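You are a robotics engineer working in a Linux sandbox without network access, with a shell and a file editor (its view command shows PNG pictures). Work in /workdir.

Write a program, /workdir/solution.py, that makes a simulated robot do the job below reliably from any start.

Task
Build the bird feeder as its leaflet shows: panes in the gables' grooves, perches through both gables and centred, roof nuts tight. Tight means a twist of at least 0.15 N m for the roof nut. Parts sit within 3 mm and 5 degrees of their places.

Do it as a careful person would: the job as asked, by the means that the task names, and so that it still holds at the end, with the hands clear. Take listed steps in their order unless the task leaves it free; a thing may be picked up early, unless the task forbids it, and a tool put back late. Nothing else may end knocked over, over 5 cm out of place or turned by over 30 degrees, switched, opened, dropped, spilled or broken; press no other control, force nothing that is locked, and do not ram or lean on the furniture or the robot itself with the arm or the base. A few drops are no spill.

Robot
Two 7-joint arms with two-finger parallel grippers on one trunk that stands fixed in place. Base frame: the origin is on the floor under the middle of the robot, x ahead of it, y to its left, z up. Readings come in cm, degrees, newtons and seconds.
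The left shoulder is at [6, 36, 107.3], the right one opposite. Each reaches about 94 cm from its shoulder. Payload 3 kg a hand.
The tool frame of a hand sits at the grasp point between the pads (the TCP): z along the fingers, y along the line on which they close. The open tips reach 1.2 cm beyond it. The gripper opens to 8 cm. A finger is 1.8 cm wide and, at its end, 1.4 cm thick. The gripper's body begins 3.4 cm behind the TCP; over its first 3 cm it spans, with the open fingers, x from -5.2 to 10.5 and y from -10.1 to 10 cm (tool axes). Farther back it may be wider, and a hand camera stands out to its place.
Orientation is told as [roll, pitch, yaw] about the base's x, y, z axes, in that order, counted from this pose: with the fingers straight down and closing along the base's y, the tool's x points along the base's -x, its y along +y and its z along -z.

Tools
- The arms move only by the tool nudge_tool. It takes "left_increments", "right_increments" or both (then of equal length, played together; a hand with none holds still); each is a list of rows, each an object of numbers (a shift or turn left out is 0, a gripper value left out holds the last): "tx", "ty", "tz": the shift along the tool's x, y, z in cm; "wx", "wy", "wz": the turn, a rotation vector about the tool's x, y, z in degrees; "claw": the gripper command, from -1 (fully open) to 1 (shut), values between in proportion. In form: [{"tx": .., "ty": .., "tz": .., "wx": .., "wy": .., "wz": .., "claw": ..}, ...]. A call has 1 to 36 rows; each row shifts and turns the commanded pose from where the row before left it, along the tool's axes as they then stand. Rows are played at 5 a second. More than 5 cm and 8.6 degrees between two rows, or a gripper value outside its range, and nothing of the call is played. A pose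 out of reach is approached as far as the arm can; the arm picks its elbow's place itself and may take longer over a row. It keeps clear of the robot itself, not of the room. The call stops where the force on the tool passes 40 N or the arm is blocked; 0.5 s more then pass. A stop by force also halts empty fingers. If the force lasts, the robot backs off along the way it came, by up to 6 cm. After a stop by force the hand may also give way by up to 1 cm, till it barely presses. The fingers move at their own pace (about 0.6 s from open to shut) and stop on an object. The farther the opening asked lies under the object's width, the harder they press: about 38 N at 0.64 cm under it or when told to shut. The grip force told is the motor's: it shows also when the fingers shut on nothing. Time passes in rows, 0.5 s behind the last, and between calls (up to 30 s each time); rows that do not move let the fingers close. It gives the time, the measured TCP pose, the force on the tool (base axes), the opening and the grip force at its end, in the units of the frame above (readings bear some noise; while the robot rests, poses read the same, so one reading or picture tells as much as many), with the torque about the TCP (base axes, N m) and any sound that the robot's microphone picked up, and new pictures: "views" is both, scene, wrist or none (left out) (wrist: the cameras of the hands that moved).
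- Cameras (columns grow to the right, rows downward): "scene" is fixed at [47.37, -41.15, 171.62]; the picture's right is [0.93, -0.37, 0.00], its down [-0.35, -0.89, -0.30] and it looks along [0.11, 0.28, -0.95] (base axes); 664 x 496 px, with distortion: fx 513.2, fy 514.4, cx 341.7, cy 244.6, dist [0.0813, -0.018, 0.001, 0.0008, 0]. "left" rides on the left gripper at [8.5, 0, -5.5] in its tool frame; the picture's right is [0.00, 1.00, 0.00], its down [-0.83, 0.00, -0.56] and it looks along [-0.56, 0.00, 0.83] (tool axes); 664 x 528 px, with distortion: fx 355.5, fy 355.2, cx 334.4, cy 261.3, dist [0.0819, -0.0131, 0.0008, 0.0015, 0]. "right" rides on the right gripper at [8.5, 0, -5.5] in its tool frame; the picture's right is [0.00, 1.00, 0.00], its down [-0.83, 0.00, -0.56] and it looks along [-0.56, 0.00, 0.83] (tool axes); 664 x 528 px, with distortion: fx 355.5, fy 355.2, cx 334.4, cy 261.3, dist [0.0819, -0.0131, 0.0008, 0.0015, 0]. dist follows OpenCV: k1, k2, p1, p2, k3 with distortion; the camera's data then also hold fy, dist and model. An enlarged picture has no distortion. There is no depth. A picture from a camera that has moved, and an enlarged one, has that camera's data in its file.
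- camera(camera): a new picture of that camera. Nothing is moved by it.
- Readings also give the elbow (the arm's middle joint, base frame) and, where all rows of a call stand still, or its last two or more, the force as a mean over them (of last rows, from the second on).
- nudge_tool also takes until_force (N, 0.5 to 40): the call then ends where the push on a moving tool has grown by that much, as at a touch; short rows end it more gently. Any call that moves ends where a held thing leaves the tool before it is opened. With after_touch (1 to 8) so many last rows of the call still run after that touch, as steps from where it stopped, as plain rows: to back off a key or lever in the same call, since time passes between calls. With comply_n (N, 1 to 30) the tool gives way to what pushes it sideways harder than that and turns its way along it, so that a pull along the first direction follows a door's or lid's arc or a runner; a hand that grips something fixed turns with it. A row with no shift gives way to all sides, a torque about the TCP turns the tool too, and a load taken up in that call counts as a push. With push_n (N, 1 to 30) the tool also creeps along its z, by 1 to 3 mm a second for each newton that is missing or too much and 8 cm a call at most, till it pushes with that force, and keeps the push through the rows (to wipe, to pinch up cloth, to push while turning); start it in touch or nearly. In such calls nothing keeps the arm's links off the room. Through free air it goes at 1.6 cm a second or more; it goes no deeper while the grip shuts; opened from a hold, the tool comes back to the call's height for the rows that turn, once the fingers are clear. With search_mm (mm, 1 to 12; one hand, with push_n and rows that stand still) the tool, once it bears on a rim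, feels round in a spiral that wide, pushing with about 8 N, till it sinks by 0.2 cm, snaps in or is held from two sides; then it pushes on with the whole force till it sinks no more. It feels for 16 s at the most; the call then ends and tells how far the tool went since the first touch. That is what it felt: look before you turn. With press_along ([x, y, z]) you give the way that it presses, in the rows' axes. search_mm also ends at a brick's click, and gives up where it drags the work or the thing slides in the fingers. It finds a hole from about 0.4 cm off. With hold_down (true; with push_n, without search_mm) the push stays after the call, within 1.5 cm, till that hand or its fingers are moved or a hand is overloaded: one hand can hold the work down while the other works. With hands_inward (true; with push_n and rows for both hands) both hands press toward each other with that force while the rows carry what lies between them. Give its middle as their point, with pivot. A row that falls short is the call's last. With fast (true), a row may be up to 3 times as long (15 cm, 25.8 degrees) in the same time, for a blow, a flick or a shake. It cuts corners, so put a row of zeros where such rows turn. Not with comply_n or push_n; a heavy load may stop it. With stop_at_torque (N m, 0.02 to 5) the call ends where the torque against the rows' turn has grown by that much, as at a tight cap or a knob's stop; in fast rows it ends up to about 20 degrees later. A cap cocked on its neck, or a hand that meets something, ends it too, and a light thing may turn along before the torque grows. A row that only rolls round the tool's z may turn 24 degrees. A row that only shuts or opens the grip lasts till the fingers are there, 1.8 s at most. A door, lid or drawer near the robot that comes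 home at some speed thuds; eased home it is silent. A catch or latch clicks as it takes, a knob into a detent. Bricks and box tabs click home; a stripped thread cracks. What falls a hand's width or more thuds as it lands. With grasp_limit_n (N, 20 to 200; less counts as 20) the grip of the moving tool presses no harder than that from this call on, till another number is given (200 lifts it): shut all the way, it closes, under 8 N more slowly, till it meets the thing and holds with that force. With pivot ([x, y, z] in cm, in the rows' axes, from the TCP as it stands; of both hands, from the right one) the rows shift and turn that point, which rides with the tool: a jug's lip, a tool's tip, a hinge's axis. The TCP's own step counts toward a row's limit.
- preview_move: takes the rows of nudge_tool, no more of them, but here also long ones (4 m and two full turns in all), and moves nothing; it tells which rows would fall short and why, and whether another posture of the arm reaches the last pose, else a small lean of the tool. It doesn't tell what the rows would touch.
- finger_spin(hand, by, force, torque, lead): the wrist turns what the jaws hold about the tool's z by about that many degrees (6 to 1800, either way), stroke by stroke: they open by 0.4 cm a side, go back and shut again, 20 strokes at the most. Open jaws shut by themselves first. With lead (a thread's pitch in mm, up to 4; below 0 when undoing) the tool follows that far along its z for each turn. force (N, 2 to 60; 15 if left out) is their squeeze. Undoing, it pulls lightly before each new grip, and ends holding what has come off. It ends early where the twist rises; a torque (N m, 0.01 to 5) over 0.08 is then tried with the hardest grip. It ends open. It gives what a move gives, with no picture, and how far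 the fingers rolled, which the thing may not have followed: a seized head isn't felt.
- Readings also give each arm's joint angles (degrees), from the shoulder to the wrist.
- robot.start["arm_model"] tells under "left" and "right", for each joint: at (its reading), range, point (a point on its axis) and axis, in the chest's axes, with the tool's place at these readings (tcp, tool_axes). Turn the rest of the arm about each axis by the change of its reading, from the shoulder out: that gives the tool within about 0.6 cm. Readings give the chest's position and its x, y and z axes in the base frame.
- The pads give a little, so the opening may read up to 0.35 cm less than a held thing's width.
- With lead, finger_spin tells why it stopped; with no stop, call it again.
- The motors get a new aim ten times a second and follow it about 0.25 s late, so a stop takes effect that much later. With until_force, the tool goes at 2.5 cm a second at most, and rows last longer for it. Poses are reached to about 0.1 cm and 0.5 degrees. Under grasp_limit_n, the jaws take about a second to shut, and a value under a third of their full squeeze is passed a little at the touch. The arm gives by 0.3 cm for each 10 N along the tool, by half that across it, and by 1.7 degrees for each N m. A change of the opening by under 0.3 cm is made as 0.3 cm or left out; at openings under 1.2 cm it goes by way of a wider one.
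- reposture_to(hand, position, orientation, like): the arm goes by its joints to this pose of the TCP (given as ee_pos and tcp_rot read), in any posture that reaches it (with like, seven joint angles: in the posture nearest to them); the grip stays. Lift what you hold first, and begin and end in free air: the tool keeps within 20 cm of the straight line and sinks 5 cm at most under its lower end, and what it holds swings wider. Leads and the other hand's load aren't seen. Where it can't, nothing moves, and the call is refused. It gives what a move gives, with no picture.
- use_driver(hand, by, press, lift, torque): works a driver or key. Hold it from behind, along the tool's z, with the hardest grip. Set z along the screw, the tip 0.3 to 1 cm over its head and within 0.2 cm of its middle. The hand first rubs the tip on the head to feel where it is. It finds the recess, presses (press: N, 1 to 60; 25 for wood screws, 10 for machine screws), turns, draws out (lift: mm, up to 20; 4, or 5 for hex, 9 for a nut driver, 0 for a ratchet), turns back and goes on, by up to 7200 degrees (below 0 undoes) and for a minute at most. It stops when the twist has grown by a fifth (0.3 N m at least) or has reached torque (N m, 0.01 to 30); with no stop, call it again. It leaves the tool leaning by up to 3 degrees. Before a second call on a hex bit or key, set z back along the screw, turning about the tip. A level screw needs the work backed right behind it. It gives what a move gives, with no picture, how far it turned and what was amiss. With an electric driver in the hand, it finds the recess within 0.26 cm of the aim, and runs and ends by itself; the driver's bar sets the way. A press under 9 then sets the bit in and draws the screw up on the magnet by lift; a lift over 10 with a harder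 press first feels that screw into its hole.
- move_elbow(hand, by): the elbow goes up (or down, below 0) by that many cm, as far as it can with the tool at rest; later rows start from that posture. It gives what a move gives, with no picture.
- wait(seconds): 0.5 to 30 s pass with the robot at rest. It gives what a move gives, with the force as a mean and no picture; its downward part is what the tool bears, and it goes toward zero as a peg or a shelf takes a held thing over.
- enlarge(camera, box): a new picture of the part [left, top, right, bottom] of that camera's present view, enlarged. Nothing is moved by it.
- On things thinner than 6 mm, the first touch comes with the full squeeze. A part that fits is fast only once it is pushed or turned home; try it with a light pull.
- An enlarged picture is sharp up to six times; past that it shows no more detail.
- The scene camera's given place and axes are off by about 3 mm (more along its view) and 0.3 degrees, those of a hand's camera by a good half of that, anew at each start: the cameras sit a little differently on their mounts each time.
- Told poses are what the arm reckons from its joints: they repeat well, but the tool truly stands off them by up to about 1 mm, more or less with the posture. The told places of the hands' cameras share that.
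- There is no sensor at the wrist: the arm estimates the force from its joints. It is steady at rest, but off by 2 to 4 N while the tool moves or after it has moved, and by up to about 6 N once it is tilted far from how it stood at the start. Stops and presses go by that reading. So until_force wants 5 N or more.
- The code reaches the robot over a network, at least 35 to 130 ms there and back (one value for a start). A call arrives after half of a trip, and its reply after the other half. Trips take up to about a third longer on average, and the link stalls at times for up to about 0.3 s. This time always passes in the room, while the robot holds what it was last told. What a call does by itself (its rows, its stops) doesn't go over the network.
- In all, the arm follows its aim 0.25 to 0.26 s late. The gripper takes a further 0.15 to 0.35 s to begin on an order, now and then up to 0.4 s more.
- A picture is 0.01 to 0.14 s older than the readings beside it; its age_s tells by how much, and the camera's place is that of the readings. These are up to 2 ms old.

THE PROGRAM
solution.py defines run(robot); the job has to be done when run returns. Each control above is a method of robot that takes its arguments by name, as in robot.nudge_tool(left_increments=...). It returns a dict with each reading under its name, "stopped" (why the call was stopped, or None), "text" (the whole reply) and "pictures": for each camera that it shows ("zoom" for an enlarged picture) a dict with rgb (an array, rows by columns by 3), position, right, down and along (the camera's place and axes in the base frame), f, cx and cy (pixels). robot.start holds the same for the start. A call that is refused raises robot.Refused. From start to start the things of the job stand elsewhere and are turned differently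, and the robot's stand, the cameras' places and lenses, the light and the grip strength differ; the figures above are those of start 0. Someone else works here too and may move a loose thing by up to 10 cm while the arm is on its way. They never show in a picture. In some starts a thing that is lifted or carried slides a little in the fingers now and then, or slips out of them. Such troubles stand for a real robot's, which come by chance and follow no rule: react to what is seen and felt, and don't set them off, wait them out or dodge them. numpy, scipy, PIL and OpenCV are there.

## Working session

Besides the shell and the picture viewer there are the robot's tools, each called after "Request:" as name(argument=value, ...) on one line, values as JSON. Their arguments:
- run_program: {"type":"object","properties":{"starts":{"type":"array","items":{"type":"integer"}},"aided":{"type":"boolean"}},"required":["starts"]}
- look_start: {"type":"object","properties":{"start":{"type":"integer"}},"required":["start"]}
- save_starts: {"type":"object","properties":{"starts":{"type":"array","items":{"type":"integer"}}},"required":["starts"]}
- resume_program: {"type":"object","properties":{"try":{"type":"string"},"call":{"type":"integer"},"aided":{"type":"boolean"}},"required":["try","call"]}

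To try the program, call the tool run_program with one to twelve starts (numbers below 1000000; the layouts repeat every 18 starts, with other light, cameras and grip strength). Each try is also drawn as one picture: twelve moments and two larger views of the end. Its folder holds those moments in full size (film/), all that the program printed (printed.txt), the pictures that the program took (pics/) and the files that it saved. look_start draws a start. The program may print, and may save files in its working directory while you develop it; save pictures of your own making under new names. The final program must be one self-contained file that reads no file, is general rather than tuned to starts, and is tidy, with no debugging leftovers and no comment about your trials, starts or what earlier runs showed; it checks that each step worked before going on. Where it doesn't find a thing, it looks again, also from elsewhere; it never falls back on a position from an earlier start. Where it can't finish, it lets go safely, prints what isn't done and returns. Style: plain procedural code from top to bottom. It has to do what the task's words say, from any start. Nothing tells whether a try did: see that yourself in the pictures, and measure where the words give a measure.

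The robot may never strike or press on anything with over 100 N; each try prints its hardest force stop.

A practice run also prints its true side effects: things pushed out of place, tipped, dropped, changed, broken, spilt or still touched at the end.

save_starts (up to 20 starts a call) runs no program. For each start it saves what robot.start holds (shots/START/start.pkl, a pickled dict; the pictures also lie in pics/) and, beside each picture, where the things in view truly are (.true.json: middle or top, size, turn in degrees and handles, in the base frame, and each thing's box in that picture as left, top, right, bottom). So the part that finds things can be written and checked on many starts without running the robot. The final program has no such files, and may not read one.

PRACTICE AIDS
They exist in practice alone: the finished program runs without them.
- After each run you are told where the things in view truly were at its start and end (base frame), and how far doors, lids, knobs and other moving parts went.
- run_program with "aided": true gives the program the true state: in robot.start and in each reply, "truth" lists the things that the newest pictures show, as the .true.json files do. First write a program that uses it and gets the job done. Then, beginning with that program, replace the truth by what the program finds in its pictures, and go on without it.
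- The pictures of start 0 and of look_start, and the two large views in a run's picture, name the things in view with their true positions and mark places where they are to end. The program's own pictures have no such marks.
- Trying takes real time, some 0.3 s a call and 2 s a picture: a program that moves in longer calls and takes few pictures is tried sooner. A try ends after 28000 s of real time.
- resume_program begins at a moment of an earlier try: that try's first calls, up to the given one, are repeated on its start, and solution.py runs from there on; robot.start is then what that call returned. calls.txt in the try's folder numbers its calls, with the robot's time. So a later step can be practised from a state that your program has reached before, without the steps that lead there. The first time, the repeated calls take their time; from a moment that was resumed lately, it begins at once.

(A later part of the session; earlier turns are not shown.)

Request:
run_program(starts=[150,151,152,153,154,155,156,157,158,159,161,162])

```text
start 150: the program ran to its end; ended at 1921 s after 902 calls; force stops 0; side effects: none; picture: runs/058_start150/film.png
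truly, at the start (base frame, cm): feeder floor middle [72.7, -13.3, 82.3], turned -89.0 degrees; gable middle [73.1, 7.1, 80.6], turned -11.0 degrees; seed fence middle [54.7, 10.5, 76.2], turned -101.0 degrees; window pane middle [63.2, 8.9, 78.1], turned -101.0 degrees; perch middle [51.1, -35.7, 75.6], turned -88.0 degrees; gable middle [79.0, 6.0, 80.6], turned -11.0 degrees; seed fence middle [58.8, 9.8, 76.2], turned -101.0 degrees; window pane middle [67.8, 8.1, 78.1], turned -101.0 degrees; perch middle [55.3, -35.6, 75.6], turned -88.0 degrees; seed ramp middle [62.9, -40.4, 75.0], turned -85.0 degrees; roof middle [75.4, -41.7, 76.6], turned -87.0 degrees; hanger bar middle [53.0, -16.7, 76.0], turned -107.0 degrees; roof nut middle [82.7, -14.9, 74.9], turned 91.0 degrees; roof nut middle [71.7, -26.0, 74.9], turned 24.0 degrees; board rack middle [66.8, 8.3, 75.5], turned -101.0 degrees; dowel rest middle [53.2, -35.6, 74.8], turned -88.0 degrees
truly, at the end (base frame, cm): feeder floor middle [57.9, -13.7, 82.3], turned -20.0 degrees; gable middle [64.3, -16.0, 80.8], turned -20.0 degrees; seed fence middle [59.5, -9.4, 76.4], turned 160.0 degrees; window pane middle [57.0, -16.2, 81.9], turned 160.0 degrees; perch middle [55.8, -19.8, 77.7], turned 160.0 degrees; gable middle [51.5, -11.4, 80.8], turned 160.0 degrees; seed fence middle [56.4, -18.1, 76.4], turned 160.0 degrees; window pane middle [58.8, -11.3, 81.9], turned 160.0 degrees; perch middle [60.1, -7.7, 77.7], turned -20.0 degrees; seed ramp middle [57.9, -13.8, 77.0], turned -20.0 degrees; roof middle [57.9, -13.7, 86.1], turned -20.0 degrees; hanger bar middle [57.9, -13.8, 90.8], turned -20.0 degrees; roof nut middle [62.0, -15.2, 90.5], turned 13.0 degrees; roof nut middle [53.8,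 -12.2, 90.5], turned 17.0 degrees; apricot jam jar middle [58.5, -58.0, 77.3], turned -86.0 degrees; strawberry jam jar middle [58.5, -66.7, 77.3], turned -96.0 degrees
[283s c102]   ! shut 0.0 (1.2500000000000002, 3.08)
the nut is not in the hand; trying again
[322s c116] FIND nut 1 [ 82.66 -14.97] -> (array([83.35, -9.64]), 38)
[481s c176]   ! stopped in row 4 (left hand): the held thing left the tool; th  ([57.9, -18.45, 80.89], 0.0, 'fence 2')
the fence is not in the hand; trying again
[527s c190] FIND fence 2 [58.81  9.73] -> (array([ 58.01, -18.55]), 0)
[1528s c670]   tight .------T-T-T-.--D9 24.8
[1776s c825]   tight .------T-D8 24.8
[1853s c880]   tight T-T-T-T-T- 24.8
cpu 329 end [1921s c902]

start 151: the program ran to its end; ended at 2622 s after 882 calls; force stops 1, the hardest at 40 N; side effects: none; picture: runs/058_start151/film.png
truly, at the start (base frame, cm): feeder floor middle [70.8, -14.4, 82.3], turned -29.0 degrees; gable middle [74.7, 5.3, 80.6], turned -3.0 degrees; seed fence middle [56.1, 6.3, 76.2], turned -93.0 degrees; window pane middle [64.8, 5.8, 78.1], turned -93.0 degrees; perch middle [53.9, -37.8, 75.6], turned -90.0 degrees; gable middle [80.7, 5.0, 80.6], turned -3.0 degrees; seed fence middle [60.3, 6.1, 76.2], turned -93.0 degrees; window pane middle [69.3, 5.6, 78.1], turned -93.0 degrees; perch middle [58.1, -37.8, 75.6], turned -90.0 degrees; seed ramp middle [63.8, -35.6, 75.0], turned -91.0 degrees; roof middle [76.8, -39.2, 76.6], turned -91.0 degrees; hanger bar middle [53.8, -19.3, 76.0], turned -108.0 degrees; roof nut middle [64.7, 16.1, 74.9], turned -31.0 degrees; roof nut middle [49.6, -34.8, 74.9], turned -21.0 degrees; dowel rest middle [56.0, -37.8, 74.8], turned -90.0 degrees; board rack middle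 [68.4, 5.6, 75.5], turned -93.0 degrees
truly, at the end (base frame, cm): feeder floor middle [60.4, -14.1, 82.3], turned 5.0 degrees; gable middle [67.2, -13.6, 80.8], turned 5.0 degrees; seed fence middle [60.0, -9.5, 76.4], turned -175.0 degrees; window pane middle [60.7, -16.8, 81.9], turned -175.0 degrees; perch middle [59.8, -7.7, 77.7], turned 5.0 degrees; gable middle [53.7, -14.7, 80.8], turned -175.0 degrees; seed fence middle [60.8, -18.7, 76.4], turned -175.0 degrees; window pane middle [60.1, -11.6, 81.9], turned -175.0 degrees; perch middle [61.0, -20.5, 77.7], turned 4.0 degrees; seed ramp middle [60.5, -14.1, 77.0], turned 5.0 degrees; roof middle [60.5, -14.1, 86.2], turned 5.0 degrees; hanger bar middle [60.5, -14.2, 90.8], turned 5.0 degrees; roof nut middle [62.0, -26.1, 75.1], turned 31.0 degrees; roof nut middle [49.6, -34.8, 74.9], turned -21.0 degrees; apricot jam jar middle [58.5, -58.0, 77.3], turned -86.0 degrees; strawberry jam jar middle [58.5, -66.7, 77.3], turned -96.0 degrees
[211s c74]   ! stopped in row 8 (right hand): the held thing left the tool; t  ([63.82, -37.05, 93.19], 2.17, 'ramp')
[250s c87] FIND ramp [ 63.81 -35.64] -> (array([ 65.48, -34.27]), -155)
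[497s c179]   ! stopped in row 30 (left hand): the held thing left the tool; t ['heard: thud'] ([58.11, -18.62, 85.67], 0.0, 'fence 2')
[542s c193] FIND fence 2 [60.22  6.05] -> (array([ 58.03, -16.11]), -3)
[594s c198] ! dragged True fence 2 [16.44 -5.99  0.  ]
the fence had to be drawn out first; trying again
[606s c204] FIND floor [ 57.91 -13.92] -> (array([ 60.37, -14.67]), 4)
[662s c218] FIND fence 2 [ 74.48 -22.09] -> (array([ 64.76, -22.02]), -176)
[706s c222] ! dragged True fence 2 [ 3.21 -3.83  0.  ]
the fence had to be drawn out first; trying again
[749s c236] FIND fence 2 [ 67.98 -25.85] -> (array([ 66.47, -22.03]), 4)
[1656s c603]   ! stopped in row 8 (left hand): the held thing left the tool; th ['heard: thud'] ([64.6, 16.21, 93.11], 0.0, 'nut 1')
[1690s c617] FIND nut 1 [64.7  16.16] -> (array([64.49, 12.94]), -91)
[1719s c625]   ! stopped in row 1 (right hand): the force on the tool passed it  ([64.66, 12.45, 75.92], 2.56, '-')
the nut does not stand where it was put; trying again
[1773s c645] FIND nut 1 [ 65. -30.] -> (array([64.62, 12.97]), -91)
the nut does not stand where it was put; trying again
[1855s c672] FIND nut 1 [ 65. -30.] -> (array([ 64.97, -30.19]), -39)
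the nut does not stand where it was put; trying again
[1943s c696] FIND nut 1 [ 62.47 -26.82] -> (array([ 62.32, -26.96]), 120)
the nut does not stand where it was put; trying again
[2028s c719] FIND nut 1 [ 62.47 -26.82] -> (array([ 62.65, -26.83]), 121)
the nut does not stand where it was put; trying again
[2116s c743] FIND nut 1 [ 62.47 -26.82] -> (array([ 62.11, -27.07]), 120)
the nut does not stand where it was put; trying again
[2206s c769] FIND nut 1 [ 62.47 -26.82] -> (array([ 62.57, -26.83]), 121)
the nut does not stand where it was put; trying again
[2294s c793] FIND nut 1 [ 62.47 -26.82] -> (array([ 61.83, -27.26]), 121)
the nut does not stand where it was put; trying again
[2384s c819] FIND nut 1 [ 62.47 -26.82] -> (array([ 62.44, -26.9 ]), 120)
the nut does not stand where it was put; trying again
[2472s c843] FIND nut 1 [ 62.47 -26.82] -> (array([ 62.49, -26.9 ]), 120)
the nut does not stand where it was put; trying again
[2562s c869] FIND nut 1 [ 62.47 -26.82] -> (array([ 62.51, -26.94]), 121)
Not done: nut 1, nut 2, perch 1, perch 2
cpu 906 end [2622s c882]

start 152: the program ran to its end; ended at 1886 s after 937 calls; force stops 0; side effects: none; picture: runs/058_start152/film.png
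truly, at the start (base frame, cm): feeder floor middle [72.9, -8.3, 82.3], turned 91.0 degrees; gable middle [73.5, 10.9, 80.6], turned 1.0 degrees; seed fence middle [54.8, 10.4, 76.2], turned -89.0 degrees; window pane middle [63.5, 10.7, 78.1], turned -89.0 degrees; perch middle [51.9, -40.4, 75.6], turned -93.0 degrees; gable middle [79.5, 11.1, 80.6], turned 1.0 degrees; seed fence middle [59.0, 10.5, 76.2], turned -89.0 degrees; window pane middle [68.1, 10.8, 78.1], turned -89.0 degrees; perch middle [56.1, -40.6, 75.6], turned -93.0 degrees; seed ramp middle [64.0, -37.0, 75.0], turned -90.0 degrees; roof middle [74.9, -39.2, 76.6], turned -89.0 degrees; hanger bar middle [55.7, -19.5, 76.0], turned 64.0 degrees; roof nut middle [62.8, -4.1, 74.9], turned -151.0 degrees; roof nut middle [78.1, -22.7, 74.9], turned 28.0 degrees; dowel rest middle [54.0, -40.5, 74.8], turned -93.0 degrees; board rack middle [67.1, 10.8, 75.5], turned -89.0 degrees
truly, at the end (base frame, cm): feeder floor middle [58.0, -12.7, 82.3], turned 163.0 degrees; gable middle [64.5, -14.7, 80.8], turned -17.0 degrees; seed fence middle [59.3, -8.3, 76.4], turned 163.0 degrees; window pane middle [57.3, -15.2, 81.9], turned 163.0 degrees; perch middle [56.2, -18.8, 77.7], turned -17.0 degrees; gable middle [51.5, -10.7, 80.8], turned 163.0 degrees; seed fence middle [56.7, -17.2, 76.4], turned 163.0 degrees; window pane middle [58.8, -10.2, 81.9], turned 163.0 degrees; perch middle [60.0, -6.6, 77.7], turned -17.0 degrees; seed ramp middle [58.0, -12.8, 77.0], turned -17.0 degrees; roof middle [58.1, -12.7, 86.1], turned -17.0 degrees; hanger bar middle [58.1, -12.7, 90.8], turned 163.0 degrees; roof nut middle [62.2, -14.0, 90.5], turned 73.0 degrees; roof nut middle [53.8, -11.5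, 90.5], turned 19.0 degrees; apricot jam jar middle [58.5, -58.0, 77.3], turned -86.0 degrees; strawberry jam jar middle [58.5, -66.7, 77.3], turned -96.0 degrees
[1447s c693]   tight .------T-.------T-T-.------D5 20.8
[1701s c847]   tight .------TD4 20.8
[1766s c895]   tight T-T-.------D5 20.8
the perch is 2 mm and 0 degrees off its place; trying again
cpu 290 end [1886s c937]

start 153: the program ran to its end; ended at 1847 s after 886 calls; force stops 0; side effects: none; picture: runs/058_start153/film.png
truly, at the start (base frame, cm): feeder floor middle [74.4, -14.1, 82.3], turned -54.0 degrees; gable middle [74.6, 8.3, 80.6], turned 2.0 degrees; seed fence middle [56.0, 7.5, 76.2], turned -88.0 degrees; window pane middle [64.7, 7.9, 78.1], turned -88.0 degrees; perch middle [53.7, -40.9, 75.6], turned -91.0 degrees; gable middle [80.6, 8.5, 80.6], turned 2.0 degrees; seed fence middle [60.2, 7.7, 76.2], turned -88.0 degrees; window pane middle [69.2, 8.1, 78.1], turned -88.0 degrees; perch middle [57.9, -41.0, 75.6], turned -91.0 degrees; seed ramp middle [64.1, -36.8, 75.0], turned -92.0 degrees; roof middle [75.2, -38.0, 76.6], turned -90.0 degrees; hanger bar middle [55.0, -11.8, 76.0], turned 116.0 degrees; roof nut middle [61.1, -3.1, 74.9], turned 5.0 degrees; roof nut middle [55.2, -24.1, 74.9], turned -71.0 degrees; dowel rest middle [55.8, -40.9, 74.8], turned -91.0 degrees; board rack middle [68.3, 8.0, 75.5], turned -88.0 degrees
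truly, at the end (base frame, cm): feeder floor middle [58.3, -13.9, 82.3], turned -30.0 degrees; gable middle [64.2, -17.2, 80.8], turned -30.0 degrees; seed fence middle [56.0, -17.9, 76.4], turned 150.0 degrees; window pane middle [57.1, -16.1, 81.9], turned 150.0 degrees; perch middle [55.0, -19.4, 77.7], turned -30.0 degrees; gable middle [52.5, -10.4, 80.8], turned 150.0 degrees; seed fence middle [60.7, -9.9, 76.4], turned 150.0 degrees; window pane middle [59.7, -11.6, 81.9], turned 150.0 degrees; perch middle [61.7, -8.4, 77.7], turned -30.0 degrees; seed ramp middle [58.3, -13.9, 77.0], turned -30.0 degrees; roof middle [58.3, -13.9, 86.1], turned -30.0 degrees; hanger bar middle [58.3, -13.9, 90.8], turned 150.0 degrees; roof nut middle [62.1, -16.1, 90.5], turned -117.0 degrees; roof nut middle [54.5, -11.6, 90.5], turned -73.0 degrees; apricot jam jar middle [58.5, -58.0, 77.3], turned -86.0 degrees; strawberry jam jar middle [58.5, -66.7, 77.3], turned -96.0 degrees
[1385s c621]   tight .-----D13 25.8
[1633s c780]   tight .------.--D14 25.8
[1717s c845]   tight .------T-T-T-T- 25.8
the perch is 3 mm and 0 degrees off its place; trying again
cpu 292 end [1847s c886]

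start 154: the program ran to its end; ended at 1764 s after 829 calls; force stops 0; side effects: none; picture: runs/058_start154/film.png
truly, at the start (base frame, cm): feeder floor middle [76.8, -9.7, 82.3], turned -82.0 degrees; gable middle [72.8, 10.7, 80.6], turned -8.0 degrees; seed fence middle [54.3, 13.4, 76.2], turned -98.0 degrees; window pane middle [62.9, 12.2, 78.1], turned -98.0 degrees; perch middle [54.8, -37.9, 75.6], turned -110.0 degrees; gable middle [78.8, 9.9, 80.6], turned -8.0 degrees; seed fence middle [58.5, 12.8, 76.2], turned -98.0 degrees; window pane middle [67.5, 11.5, 78.1], turned -98.0 degrees; perch middle [58.7, -39.3, 75.6], turned -110.0 degrees; seed ramp middle [60.4, -19.0, 75.0], turned 88.0 degrees; roof middle [74.0, -32.0, 76.6], turned -82.0 degrees; hanger bar middle [54.5, -9.5, 76.0], turned -90.0 degrees; roof nut middle [66.6, -7.0, 74.9], turned -1.0 degrees; roof nut middle [55.2, -22.4, 74.9], turned -95.0 degrees; dowel rest middle [56.8, -38.6, 74.8], turned -110.0 degrees; board rack middle [66.6, 11.7, 75.5], turned -98.0 degrees
truly, at the end (base frame, cm): feeder floor middle [58.1, -4.7, 82.3], turned -41.0 degrees; gable middle [63.3, -9.1, 80.8], turned -41.0 degrees; seed fence middle [61.1, -1.2, 76.4], turned 139.0 degrees; window pane middle [56.4, -6.6, 81.9], turned 139.0 degrees; perch middle [53.8, -9.4, 77.7], turned -41.0 degrees; gable middle [53.0, -0.2, 80.8], turned 139.0 degrees; seed fence middle [55.1, -8.2, 76.4], turned 139.0 degrees; window pane middle [59.9, -2.8, 81.9], turned 139.0 degrees; perch middle [62.2, 0.2, 77.7], turned -41.0 degrees; seed ramp middle [58.1, -4.7, 77.0], turned 139.0 degrees; roof middle [58.1, -4.7, 86.1], turned -41.0 degrees; hanger bar middle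 [58.1, -4.7, 90.8], turned -41.0 degrees; roof nut middle [61.4, -7.6, 90.5], turned -109.0 degrees; roof nut middle [54.8, -1.8, 90.5], turned -142.0 degrees; apricot jam jar middle [58.5, -53.0, 77.3], turned -86.0 degrees; strawberry jam jar middle [58.5, -61.7, 77.3], turned -96.0 degrees
[872s c357] FIND nut 1 [ 51.85 -26.96] -> (array([ 51.94, -26.99]), 20)
[1393s c614]   tight .-----D13 38.7
[1647s c779]   tight .------T-.--D17 38.7
[1696s c807]   tight .---D7 38.7
cpu 295 end [1764s c829]

start 155: the program ran to its end; ended at 1908 s after 898 calls; force stops 0; side effects: none; picture: runs/058_start155/film.png
truly, at the start (base frame, cm): feeder floor middle [79.1, -21.3, 82.3], turned -112.0 degrees; gable middle [75.8, -1.1, 80.6], turned 2.0 degrees; seed fence middle [57.1, -1.6, 76.2], turned -88.0 degrees; window pane middle [65.8, -1.4, 78.1], turned -88.0 degrees; perch middle [59.7, -43.9, 75.6], turned -96.0 degrees; gable middle [81.8, -1.0, 80.6], turned 2.0 degrees; seed fence middle [61.3, -1.5, 76.2], turned -88.0 degrees; window pane middle [70.4, -1.3, 78.1], turned -88.0 degrees; perch middle [63.8, -44.4, 75.6], turned -96.0 degrees; seed ramp middle [69.0, -43.0, 75.0], turned -90.0 degrees; roof middle [80.5, -46.0, 76.6], turned -95.0 degrees; hanger bar middle [60.7, -15.5, 76.0], turned -177.0 degrees; roof nut middle [59.7, -20.0, 74.9], turned 121.0 degrees; roof nut middle [58.9, -26.0, 74.9], turned -17.0 degrees; dowel rest middle [61.7, -44.1, 74.8], turned -96.0 degrees; board rack middle [69.4, -1.3, 75.5], turned -88.0 degrees
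truly, at the end (base frame, cm): feeder floor middle [62.6, -17.4, 82.3], turned 156.0 degrees; gable middle [68.8, -20.2, 80.8], turned -24.0 degrees; seed fence middle [64.4, -13.2, 76.4], turned 156.0 degrees; window pane middle [61.6, -19.9, 81.9], turned 157.0 degrees; perch middle [60.1, -23.4, 77.7], turned -24.0 degrees; gable middle [56.4, -14.7, 80.8], turned 156.0 degrees; seed fence middle [60.8, -21.6, 76.4], turned 156.0 degrees; window pane middle [63.6, -15.1, 81.9], turned 157.0 degrees; perch middle [65.1, -11.6, 77.7], turned -24.0 degrees; seed ramp middle [62.6, -17.5, 77.0], turned -24.0 degrees; roof middle [62.6, -17.4, 86.1], turned -23.0 degrees; hanger bar middle [62.7, -17.4, 90.8], turned 157.0 degrees; roof nut middle [66.6, -19.2, 90.5], turned -4.0 degrees; roof nut middle [58.6, -15.6, 90.5], turned 6.0 degrees; apricot jam jar middle [63.5, -63.0, 77.3], turned -86.0 degrees; dowel rest middle [61.7, -44.1, 74.8], turned -96.0 degrees
the bar is not in the hand; trying again
[1167s c479] FIND bar [62.93  9.89] -> (array([63.08, 10.01]), 180)
[1494s c684]   tight T-.------T-T-T-T- 34.0
the nut is not where it was; trying again
[1554s c708] FIND nut 2 [ 69.88 -33.01] -> (array([ 77.14, -27.96]), 93)
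[1794s c853]   tight .------.-D13 34.0
[1836s c875]   tight .-D4 34.0
cpu 324 end [1908s c898]

start 156: the program ran to its end; ended at 1807 s after 887 calls; force stops 0; side effects: none; picture: runs/058_start156/film.png
truly, at the start (base frame, cm): feeder floor middle [72.2, -15.9, 82.3], turned -9.0 degrees; gable middle [73.9, 2.3, 80.6], turned -3.0 degrees; seed fence middle [55.2, 3.3, 76.2], turned -93.0 degrees; window pane middle [63.9, 2.9, 78.1], turned -93.0 degrees; perch middle [54.7, -47.6, 75.6], turned -92.0 degrees; gable middle [79.9, 2.0, 80.6], turned -3.0 degrees; seed fence middle [59.4, 3.1, 76.2], turned -93.0 degrees; window pane middle [68.5, 2.6, 78.1], turned -93.0 degrees; perch middle [58.9, -47.8, 75.6], turned -92.0 degrees; seed ramp middle [64.6, -40.5, 75.0], turned -82.0 degrees; roof middle [76.5, -44.5, 76.6], turned -91.0 degrees; hanger bar middle [58.3, -21.8, 76.0], turned -69.0 degrees; roof nut middle [73.8, -26.0, 74.9], turned 59.0 degrees; roof nut middle [56.1, -32.3, 74.9], turned 178.0 degrees; dowel rest middle [56.8, -47.7, 74.8], turned -92.0 degrees; apricot jam jar middle [58.5, -63.0, 77.3], turned -86.0 degrees
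truly, at the end (base frame, cm): feeder floor middle [58.5, -13.5, 82.3], turned -27.0 degrees; gable middle [64.6, -16.6, 80.8], turned -27.0 degrees; seed fence middle [60.6, -9.4, 76.4], turned 153.0 degrees; window pane middle [57.4, -15.9, 81.9], turned 153.0 degrees; perch middle [61.4, -7.8, 77.7], turned -27.0 degrees; gable middle [52.5, -10.4, 80.8], turned 153.0 degrees; seed fence middle [56.5, -17.7, 76.4], turned 153.0 degrees; window pane middle [59.8, -11.2, 81.9], turned 153.0 degrees; perch middle [55.7, -19.2, 77.7], turned -27.0 degrees; seed ramp middle [58.6, -13.6, 77.0], turned -27.0 degrees; roof middle [58.6, -13.5, 86.1], turned -26.0 degrees; hanger bar middle [58.6, -13.5, 90.8], turned -26.0 degrees; roof nut middle [54.6, -11.5, 90.5], turned -14.0 degrees; roof nut middle [62.5, -15.5, 90.5], turned 83.0 degrees; apricot jam jar middle [58.5, -63.0, 77.3], turned -86.0 degrees; dowel rest middle [56.8, -47.7, 74.8], turned -92.0 degrees
[300s c117]   ! stopped in row 25 (left hand): the held thing left the tool; t  ([58.01, -10.57, 83.09], 0.0, 'fence 1')
[344s c131] FIND fence 1 [55.18  3.21] -> (array([ 57.9 , -10.45]), 0)
[1392s c636]   tight .------T-T-.------T-D5 24.7
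[1665s c816]   tight .------T-.------TD4 24.8
[1732s c864]   tight T-T-T-.--D15 24.8
cpu 306 end [1807s c887]

start 157: the program ran to its end; ended at 1789 s after 881 calls; force stops 0; side effects: none; picture: runs/058_start157/film.png
truly, at the start (base frame, cm): feeder floor middle [70.6, -8.7, 82.3], turned -96.0 degrees; gable middle [71.1, 14.3, 80.6], turned 1.0 degrees; seed fence middle [52.4, 13.9, 76.2], turned -89.0 degrees; window pane middle [61.1, 14.1, 78.1], turned -89.0 degrees; perch middle [53.6, -25.7, 75.6], turned -92.0 degrees; gable middle [77.1, 14.4, 80.6], turned 1.0 degrees; seed fence middle [56.6, 14.0, 76.2], turned -89.0 degrees; window pane middle [65.7, 14.2, 78.1], turned -89.0 degrees; perch middle [57.8, -25.9, 75.6], turned -92.0 degrees; seed ramp middle [63.5, -30.1, 75.0], turned -88.0 degrees; roof middle [75.4, -33.2, 76.6], turned -88.0 degrees; hanger bar middle [58.3, -3.2, 76.0], turned -68.0 degrees; roof nut middle [82.8, -11.4, 74.9], turned 65.0 degrees; roof nut middle [56.4, -12.2, 74.9], turned 157.0 degrees; board rack middle [64.7, 14.2, 75.5], turned -89.0 degrees; dowel rest middle [55.7, -25.8, 74.8], turned -92.0 degrees
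truly, at the end (base frame, cm): feeder floor middle [58.6, -4.0, 82.3], turned -31.0 degrees; gable middle [64.4, -7.4, 80.8], turned -31.0 degrees; window pane middle [57.2, -6.2, 81.9], turned 149.0 degrees; perch middle [55.4, -9.5, 77.7], turned 149.0 degrees; gable middle [52.8, -0.5, 80.8], turned 149.0 degrees; seed fence middle [56.3, -8.0, 76.4], turned 149.0 degrees; window pane middle [59.9, -1.7, 81.9], turned 149.0 degrees; perch middle [61.9, 1.6, 77.7], turned 149.0 degrees; seed ramp middle [58.6, -4.0, 77.0], turned -31.0 degrees; roof middle [58.6, -4.0, 86.1], turned -31.0 degrees; hanger bar middle [58.6, -4.0, 90.8], turned -31.0 degrees; roof nut middle [54.8, -1.8, 90.5], turned 23.0 degrees; roof nut middle [62.4, -6.3, 90.5], turned -42.0 degrees; apricot jam jar middle [58.5, -53.0, 77.3], turned -86.0 degrees; strawberry jam jar middle [58.5, -61.7, 77.3], turned -96.0 degrees; jam lid middle [55.0, -69.0, 74.7], turned -50.0 degrees
[8s c5] FIND nut 2 None -> None
[1381s c622]   tight .------D9 37.8
[1646s c805]   tight .------.------T-.--D18 37.9
[1718s c859]   tight T-T-T-T-T- 37.9
cpu 291 end [1789s c881]

start 158: the program ran to its end; ended at 1833 s after 831 calls; force stops 0; side effects: none; picture: runs/058_start158/film.png
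truly, at the start (base frame, cm): feeder floor middle [72.5, -17.1, 82.3], turned 175.0 degrees; gable middle [72.5, 4.7, 80.6], turned 11.0 degrees; seed fence middle [54.2, 1.0, 76.2], turned -79.0 degrees; window pane middle [62.7, 2.7, 78.1], turned -79.0 degrees; perch middle [53.6, -46.8, 75.6], turned -83.0 degrees; gable middle [78.4, 5.8, 80.6], turned 11.0 degrees; seed fence middle [58.3, 1.8, 76.2], turned -79.0 degrees; window pane middle [67.2, 3.6, 78.1], turned -79.0 degrees; perch middle [57.8, -46.3, 75.6], turned -83.0 degrees; seed ramp middle [64.0, -43.0, 75.0], turned -90.0 degrees; roof middle [74.9, -48.2, 76.6], turned -89.0 degrees; hanger bar middle [55.8, -18.6, 76.0], turned -13.0 degrees; roof nut middle [59.6, -13.1, 74.9], turned 100.0 degrees; roof nut middle [71.1, -30.5, 74.9], turned -61.0 degrees; dowel rest middle [55.7, -46.5, 74.8], turned -83.0 degrees; board rack middle [66.3, 3.4, 75.5], turned -79.0 degrees
truly, at the end (base frame, cm): feeder floor middle [58.2, -15.6, 82.3], turned 153.0 degrees; gable middle [64.2, -18.6, 80.8], turned -27.0 degrees; seed fence middle [56.1, -19.7, 76.4], turned -27.0 degrees; window pane middle [57.0, -17.9, 81.9], turned 154.0 degrees; perch middle [61.0, -9.8, 77.7], turned -27.0 degrees; gable middle [52.1, -12.6, 80.8], turned 153.0 degrees; seed fence middle [60.2, -11.4, 76.4], turned -27.0 degrees; window pane middle [59.4, -13.3, 81.9], turned 154.0 degrees; perch middle [55.2, -21.3, 77.7], turned -27.0 degrees; seed ramp middle [58.2, -15.6, 77.0], turned -27.0 degrees; roof middle [58.2, -15.6, 86.1], turned -26.0 degrees; hanger bar middle [58.2, -15.5, 90.8], turned -26.0 degrees; roof nut middle [62.1, -17.6, 90.5], turned -59.0 degrees; roof nut middle [54.2, -13.6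, 90.5], turned -34.0 degrees; apricot jam jar middle [58.5, -63.0, 77.3], turned -86.0 degrees; dowel rest middle [55.7, -46.5, 74.8], turned -83.0 degrees
the ramp had to be set up first; trying again
[1464s c641]   tight .------.----D7 41.8
[1711s c786]   tight .-----D12 41.8
[1756s c808]   tight T-D5 41.8
cpu 286 end [1833s c831]

start 159: the program ran to its end; ended at 1908 s after 902 calls; force stops 0; side effects: none; picture: runs/058_start159/film.png
truly, at the start (base frame, cm): feeder floor middle [73.7, -12.8, 82.3], turned 165.0 degrees; gable middle [71.3, 10.5, 80.6], turned 4.0 degrees; seed fence middle [52.7, 9.2, 76.2], turned -86.0 degrees; window pane middle [61.3, 9.8, 78.1], turned -86.0 degrees; perch middle [51.9, -30.0, 75.6], turned -91.0 degrees; gable middle [77.3, 10.9, 80.6], turned 4.0 degrees; seed fence middle [56.8, 9.5, 76.2], turned -86.0 degrees; window pane middle [65.9, 10.1, 78.1], turned -86.0 degrees; perch middle [56.1, -30.1, 75.6], turned -91.0 degrees; seed ramp middle [62.8, -30.8, 75.0], turned -87.0 degrees; roof middle [75.6, -33.7, 76.6], turned -85.0 degrees; hanger bar middle [52.9, -5.0, 76.0], turned -78.0 degrees; roof nut middle [63.6, -1.4, 74.9], turned -150.0 degrees; roof nut middle [58.4, -0.7, 74.9], turned 166.0 degrees; dowel rest middle [54.0, -30.0, 74.8], turned -91.0 degrees; apricot jam jar middle [58.5, -53.0, 77.3], turned -86.0 degrees
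truly, at the end (base frame, cm): feeder floor middle [58.1, -8.4, 82.3], turned 167.0 degrees; gable middle [64.8, -9.9, 80.8], turned -13.0 degrees; seed fence middle [57.2, -12.9, 76.4], turned 167.0 degrees; window pane middle [57.6, -10.9, 81.9], turned 167.0 degrees; perch middle [59.7, -2.1, 77.7], turned -13.0 degrees; gable middle [51.5, -6.9, 80.8], turned 167.0 degrees; seed fence middle [59.2, -3.9, 76.4], turned 167.0 degrees; window pane middle [58.8, -5.9, 81.9], turned 167.0 degrees; perch middle [56.7, -14.7, 77.7], turned 167.0 degrees; seed ramp middle [58.2, -8.4, 77.0], turned -13.0 degrees; roof middle [58.2, -8.4, 86.1], turned -12.0 degrees; hanger bar middle [58.2, -8.4, 90.8], turned -12.0 degrees; roof nut middle [53.8, -7.4, 90.5], turned -177.0 degrees; roof nut middle [62.4, -9.4, 90.5], turned 36.0 degrees; apricot jam jar middle [58.5, -53.0, 77.3], turned -86.0 degrees; strawberry jam jar middle [58.5, -61.7, 77.3], turned -96.0 degrees
the perch is 2 mm and 0 degrees off its place; trying again
[1489s c646]   tight .------T-T-D8 21.8
[1764s c825]   tight .------T-T-T-T- 21.8
[1843s c880]   tight T-T-T-T-T- 21.8
cpu 297 end [1908s c902]

start 161: the program ran to its end; ended at 2397 s after 1032 calls; force stops 0; side effects: none; picture: runs/058_start161/film.png
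truly, at the start (base frame, cm): feeder floor middle [72.4, -19.8, 82.3], turned -1.0 degrees; gable middle [77.6, 7.9, 80.6], turned 2.0 degrees; seed fence middle [58.9, 7.1, 76.2], turned -88.0 degrees; window pane middle [67.6, 7.5, 78.1], turned -88.0 degrees; perch middle [56.8, -39.5, 75.6], turned -83.0 degrees; gable middle [83.6, 8.1, 80.6], turned 2.0 degrees; seed fence middle [63.1, 7.3, 76.2], turned -88.0 degrees; window pane middle [72.2, 7.6, 78.1], turned -88.0 degrees; perch middle [61.0, -39.0, 75.6], turned -83.0 degrees; seed ramp middle [67.7, -36.6, 75.0], turned -91.0 degrees; roof middle [81.1, -38.0, 76.6], turned -90.0 degrees; hanger bar middle [68.9, -5.3, 76.0], turned 15.0 degrees; roof nut middle [86.9, -24.0, 74.9], turned -179.0 degrees; roof nut middle [54.3, 5.7, 74.9], turned 1.0 degrees; dowel rest middle [58.9, -39.2, 74.8], turned -83.0 degrees; apricot jam jar middle [63.5, -58.0, 77.3], turned -86.0 degrees
truly, at the end (base frame, cm): feeder floor middle [63.9, -14.1, 82.3], turned -39.0 degrees; gable middle [58.5, -9.9, 80.8], turned 141.0 degrees; seed fence middle [66.7, -10.5, 76.4], turned 141.0 degrees; window pane middle [65.5, -12.1, 81.9], turned 142.0 degrees; perch middle [68.0, -9.2, 77.7], turned -39.0 degrees; gable middle [69.2, -18.3, 80.8], turned -39.0 degrees; seed fence middle [61.0, -17.7, 76.4], turned 141.0 degrees; window pane middle [62.2, -16.1, 81.9], turned 142.0 degrees; perch middle [59.9, -19.1, 77.7], turned -38.0 degrees; seed ramp middle [63.9, -14.1, 77.0], turned -39.0 degrees; roof middle [63.9, -14.1, 86.1], turned -38.0 degrees; hanger bar middle [63.9, -14.1, 90.8], turned -38.0 degrees; roof nut middle [60.4, -11.4, 90.5], turned 145.0 degrees; roof nut middle [67.3, -16.9,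 90.5], turned -104.0 degrees; apricot jam jar middle [63.5, -58.0, 77.3], turned -86.0 degrees; strawberry jam jar middle [63.5, -66.7, 77.3], turned -96.0 degrees
[299s c107]   ! stopped in row 9 (right hand): the held thing left the tool; t  ([54.29, 5.72, 78.9], 0.0, 'nut 2')
the nut is not in the hand; trying again
[346s c123] FIND nut 2 [54.34  5.67] -> (array([54.36,  5.49]), 115)
[493s c176]   ! stopped in row 32 (left hand): the held thing left the tool; t ['heard: thud'] ([63.07, -14.56, 83.87], 0.0, 'fence 2')
[536s c190] FIND fence 2 [63.11  7.23] -> (array([ 64.08, -15.64]), -178)
[613s c207] ! dragged True fence 2 [ 0. -7.  0.]
the fence had to be drawn out first; trying again
[656s c222] FIND fence 2 [ 64.08 -22.64] -> (array([ 64.04, -16.85]), -180)
[699s c226] ! dragged True fence 2 [ 0. -4.  0.]
the fence had to be drawn out first; trying again
[710s c232] FIND floor [63.09 -9.88] -> (array([ 64.14, -13.62]), -10)
[743s c239] FIND fence 2 [ 64.04 -20.85] -> (array([ 63.98, -19.3 ]), -10)
[823s c255] ! dragged True fence 2 [-0.69 -3.94  0.  ]
the fence had to be drawn out first; trying again
[863s c268] FIND fence 2 [ 63.29 -23.24] -> (array([ 62.91, -25.86]), 170)
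[1453s c507]   ! stopped in row 16 (right hand): the held thing left the tool;   ([51.71, -23.1, 85.97], 0.0, 'perch 2')
[1494s c521] FIND perch 2 [ 61.02 -39.03] -> (array([ 58.11, -25.01]), 156)
the bar is not in the hand; trying again
[1782s c642] FIND bar [63.03 18.01] -> (array([ 64.02, -13.46]), 171)
[2043s c815]   tight .------T-T-T-T- 41.9
[2289s c983]   tight .------T-T-.D9 41.9
[2334s c1010]   tight .---D17 41.9
cpu 682 end [2397s c1032]

start 162: the program ran to its end; ended at 2257 s after 814 calls; force stops 0; side effects: none; picture: runs/058_start162/film.png
truly, at the start (base frame, cm): feeder floor middle [70.9, -15.2, 82.3], turned -81.0 degrees; gable middle [71.0, 6.6, 80.6], turned -10.0 degrees; seed fence middle [52.5, 9.7, 76.2], turned -100.0 degrees; window pane middle [61.1, 8.2, 78.1], turned -100.0 degrees; perch middle [54.4, -39.7, 75.6], turned -90.0 degrees; gable middle [76.9, 5.6, 80.6], turned -10.0 degrees; seed fence middle [56.7, 9.0, 76.2], turned -100.0 degrees; window pane middle [65.6, 7.5, 78.1], turned -100.0 degrees; perch middle [58.6, -39.7, 75.6], turned -90.0 degrees; seed ramp middle [64.4, -38.2, 75.0], turned -80.0 degrees; roof middle [76.4, -40.2, 76.6], turned -91.0 degrees; hanger bar middle [60.9, -18.6, 76.0], turned -85.0 degrees; roof nut middle [51.1, -21.2, 74.9], turned 27.0 degrees; roof nut middle [56.5, -25.8, 74.9], turned 74.0 degrees; board rack middle [64.7, 7.6, 75.5], turned -100.0 degrees; dowel rest middle [56.5, -39.7, 74.8], turned -90.0 degrees
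truly, at the end (base frame, cm): feeder floor middle [58.0, -13.0, 82.3], turned -13.0 degrees; gable middle [64.6, -14.5, 80.8], turned -13.0 degrees; seed fence middle [59.1, -8.5, 76.4], turned 167.0 degrees; window pane middle [57.4, -15.5, 81.9], turned 167.0 degrees; perch middle [59.5, -6.7, 77.7], turned -13.0 degrees; gable middle [51.4, -11.4, 80.8], turned 167.0 degrees; seed fence middle [57.0, -17.4, 76.4], turned 167.0 degrees; window pane middle [58.6, -10.4, 81.9], turned 167.0 degrees; perch middle [56.5, -19.2, 77.7], turned -13.0 degrees; seed ramp middle [58.0, -13.0, 77.0], turned -14.0 degrees; roof middle [58.0, -12.9, 86.1], turned -13.0 degrees; hanger bar middle [58.0, -12.9, 90.8], turned -13.0 degrees; roof nut middle [55.1, -19.7, 75.0], turned 98.0 degrees; roof nut middle [53.7, -12.0, 90.5], turned 44.0 degrees; apricot jam jar middle [58.5, -58.0, 77.3], turned -86.0 degrees; strawberry jam jar middle [58.5, -66.7, 77.3], turned -96.0 degrees
[49s c13]   ! stopped in row 5 (right hand): the held thing left the tool; t  ([60.95, -18.56, 88.32], 0.0, 'bar')
[96s c28] FIND bar [ 61.04 -18.49] -> (array([ 59.89, -18.07]), -81)
[380s c127] FIND bar [70.01 17.99] -> (array([70.03, 18.  ]), 0)
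the bar is not in the hand; trying again
[1330s c511] FIND bar [69.98 18.01] -> (array([70.01, 17.91]), 0)
[1647s c688]   tight .------.-D12 45.1
[1687s c704]   ! stopped in row 6 (right hand): the held thing left the tool; t  ([64.11, -27.94, 90.5], 0.0, 'nut 2')
[1723s c718] FIND nut 2 [ 64.07 -27.95] -> (array([ 64.19, -28.14]), 49)
[1758s c726]   ! stopped in row 7 (right hand): the held thing left the tool; t ['heard: thud'] ([64.07, -28.1, 92.23], 0.0, 'nut 2')
[1798s c741] FIND nut 2 [ 64.12 -28.1 ] -> None
[1816s c743] FIND nut 2 [ 64.12 -28.1 ] -> None
[1853s c756] FIND nut 2 [ 64.12 -28.1 ] -> (array([ 56.25, -20.18]), -21)
[1853s c756] ! dragged False nut 2 [0. 0. 0.]
the nut cannot be taken from where it lies; trying again
[1917s c769] FIND nut 2 [ 56.25 -20.18] -> (array([ 56.43, -20.28]), -25)
[1917s c769] ! dragged False nut 2 [0. 0. 0.]
the nut cannot be taken from where it lies; trying again
[1958s c775] ! dragged False nut 2 [0. 0. 0.]
the nut cannot be taken from where it lies; trying again
[1991s c779] ! dragged False nut 2 [0. 0. 0.]
the nut cannot be taken from where it lies; trying again
[2024s c783] ! dragged False nut 2 [0. 0. 0.]
the nut cannot be taken from where it lies; trying again
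[2082s c795] FIND nut 2 [ 56.25 -20.06] -> (array([ 56.23, -20.18]), -21)
[2082s c795] ! dragged False nut 2 [0. 0. 0.]
the nut cannot be taken from where it lies; trying again
[2121s c800] ! dragged False nut 2 [0. 0. 0.]
the nut cannot be taken from where it lies; trying again
[2154s c804] ! dragged False nut 2 [0. 0. 0.]
the nut cannot be taken from where it lies; trying again
[2188s c808] ! dragged False nut 2 [0. 0. 0.]
the nut cannot be taken from where it lies; trying again
[2221s c812] ! dragged False nut 2 [0. 0. 0.]
Not done: nut 2, nut 1, perch 1, perch 2
cpu 1001 end [2257s c814]
```

```bash
cd /workdir && ls && wc -l p/*.py && ls runs/058_start151 | head -80
```

```text
core.py
core_old.py
e.py
e1.py
e2.py
e3.py
e4.py
e5.py
ed.py
geo.py
geo2.py
lay.py
meas.py
mk.py
mont.py
mont2.py
o2.txt
off.py
p
pics
runs
shots
shots.py
solution.py
src
start0
t1.py
t10.py
t11.py
t12.py
t13.py
t14.py
t15.py
t16.py
t17.py
t18.py
t19.py
t2.py
t20.py
t21.py
t22.py
t23.py
t24.py
t25.py
t26.py
t27.py
t28.py
t29.py
t3.py
t30.py
t31.py
t32.py
t33.py
t34.py
t35.py
t36.py
t37.py
t38.py
t39.py
t4.py
t40.py
t41.py
t42.py
t43.py
t5.py
t6.py
t7.py
t8.py
t9.py
t_find.py
v.jpg
x1.py
x2.py
x3.py
x4.py
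x5.py
x6.py
x7.py
xd.py
xh.py
xr.py
xs.py
   329 p/10_geometry.py
   389 p/20_vision.py
   256 p/30_motion.py
  1244 p/40_job.py
   149 p/tail.py
  2367 total
best008.jpg
best008.pkl
best009.jpg
best009.pkl
best010.jpg
best010.pkl
best012.jpg
best012.pkl
best013.jpg
best013.pkl
best024.jpg
best024.pkl
best025.jpg
best025.pkl
best026.jpg
best026.pkl
best027.jpg
best027.pkl
best028.jpg
best028.pkl
best029.jpg
best029.pkl
best030.jpg
best030.pkl
best031.jpg
best031.pkl
best032.jpg
best032.pkl
best033.jpg
best033.pkl
best034.jpg
best034.pkl
best036.jpg
best036.pkl
best037.jpg
best037.pkl
best058.jpg
best058.pkl
best117.jpg
best117.pkl
best118.jpg
best118.pkl
best119.jpg
best119.pkl
best121.jpg
best121.pkl
best122.jpg
best122.pkl
best123.jpg
best123.pkl
best125.jpg
best125.pkl
best126.jpg
best126.pkl
best127.jpg
best127.pkl
best129.jpg
best129.pkl
best130.jpg
best130.pkl
best131.jpg
best131.pkl
best133.jpg
best133.pkl
best134.jpg
best134.pkl
best135.jpg
best135.pkl
best137.jpg
best137.pkl
best138.jpg
best138.pkl
best139.jpg
best139.pkl
best141.jpg
best141.pkl
best142.jpg
best142.pkl
best143.jpg
best143.pkl
```

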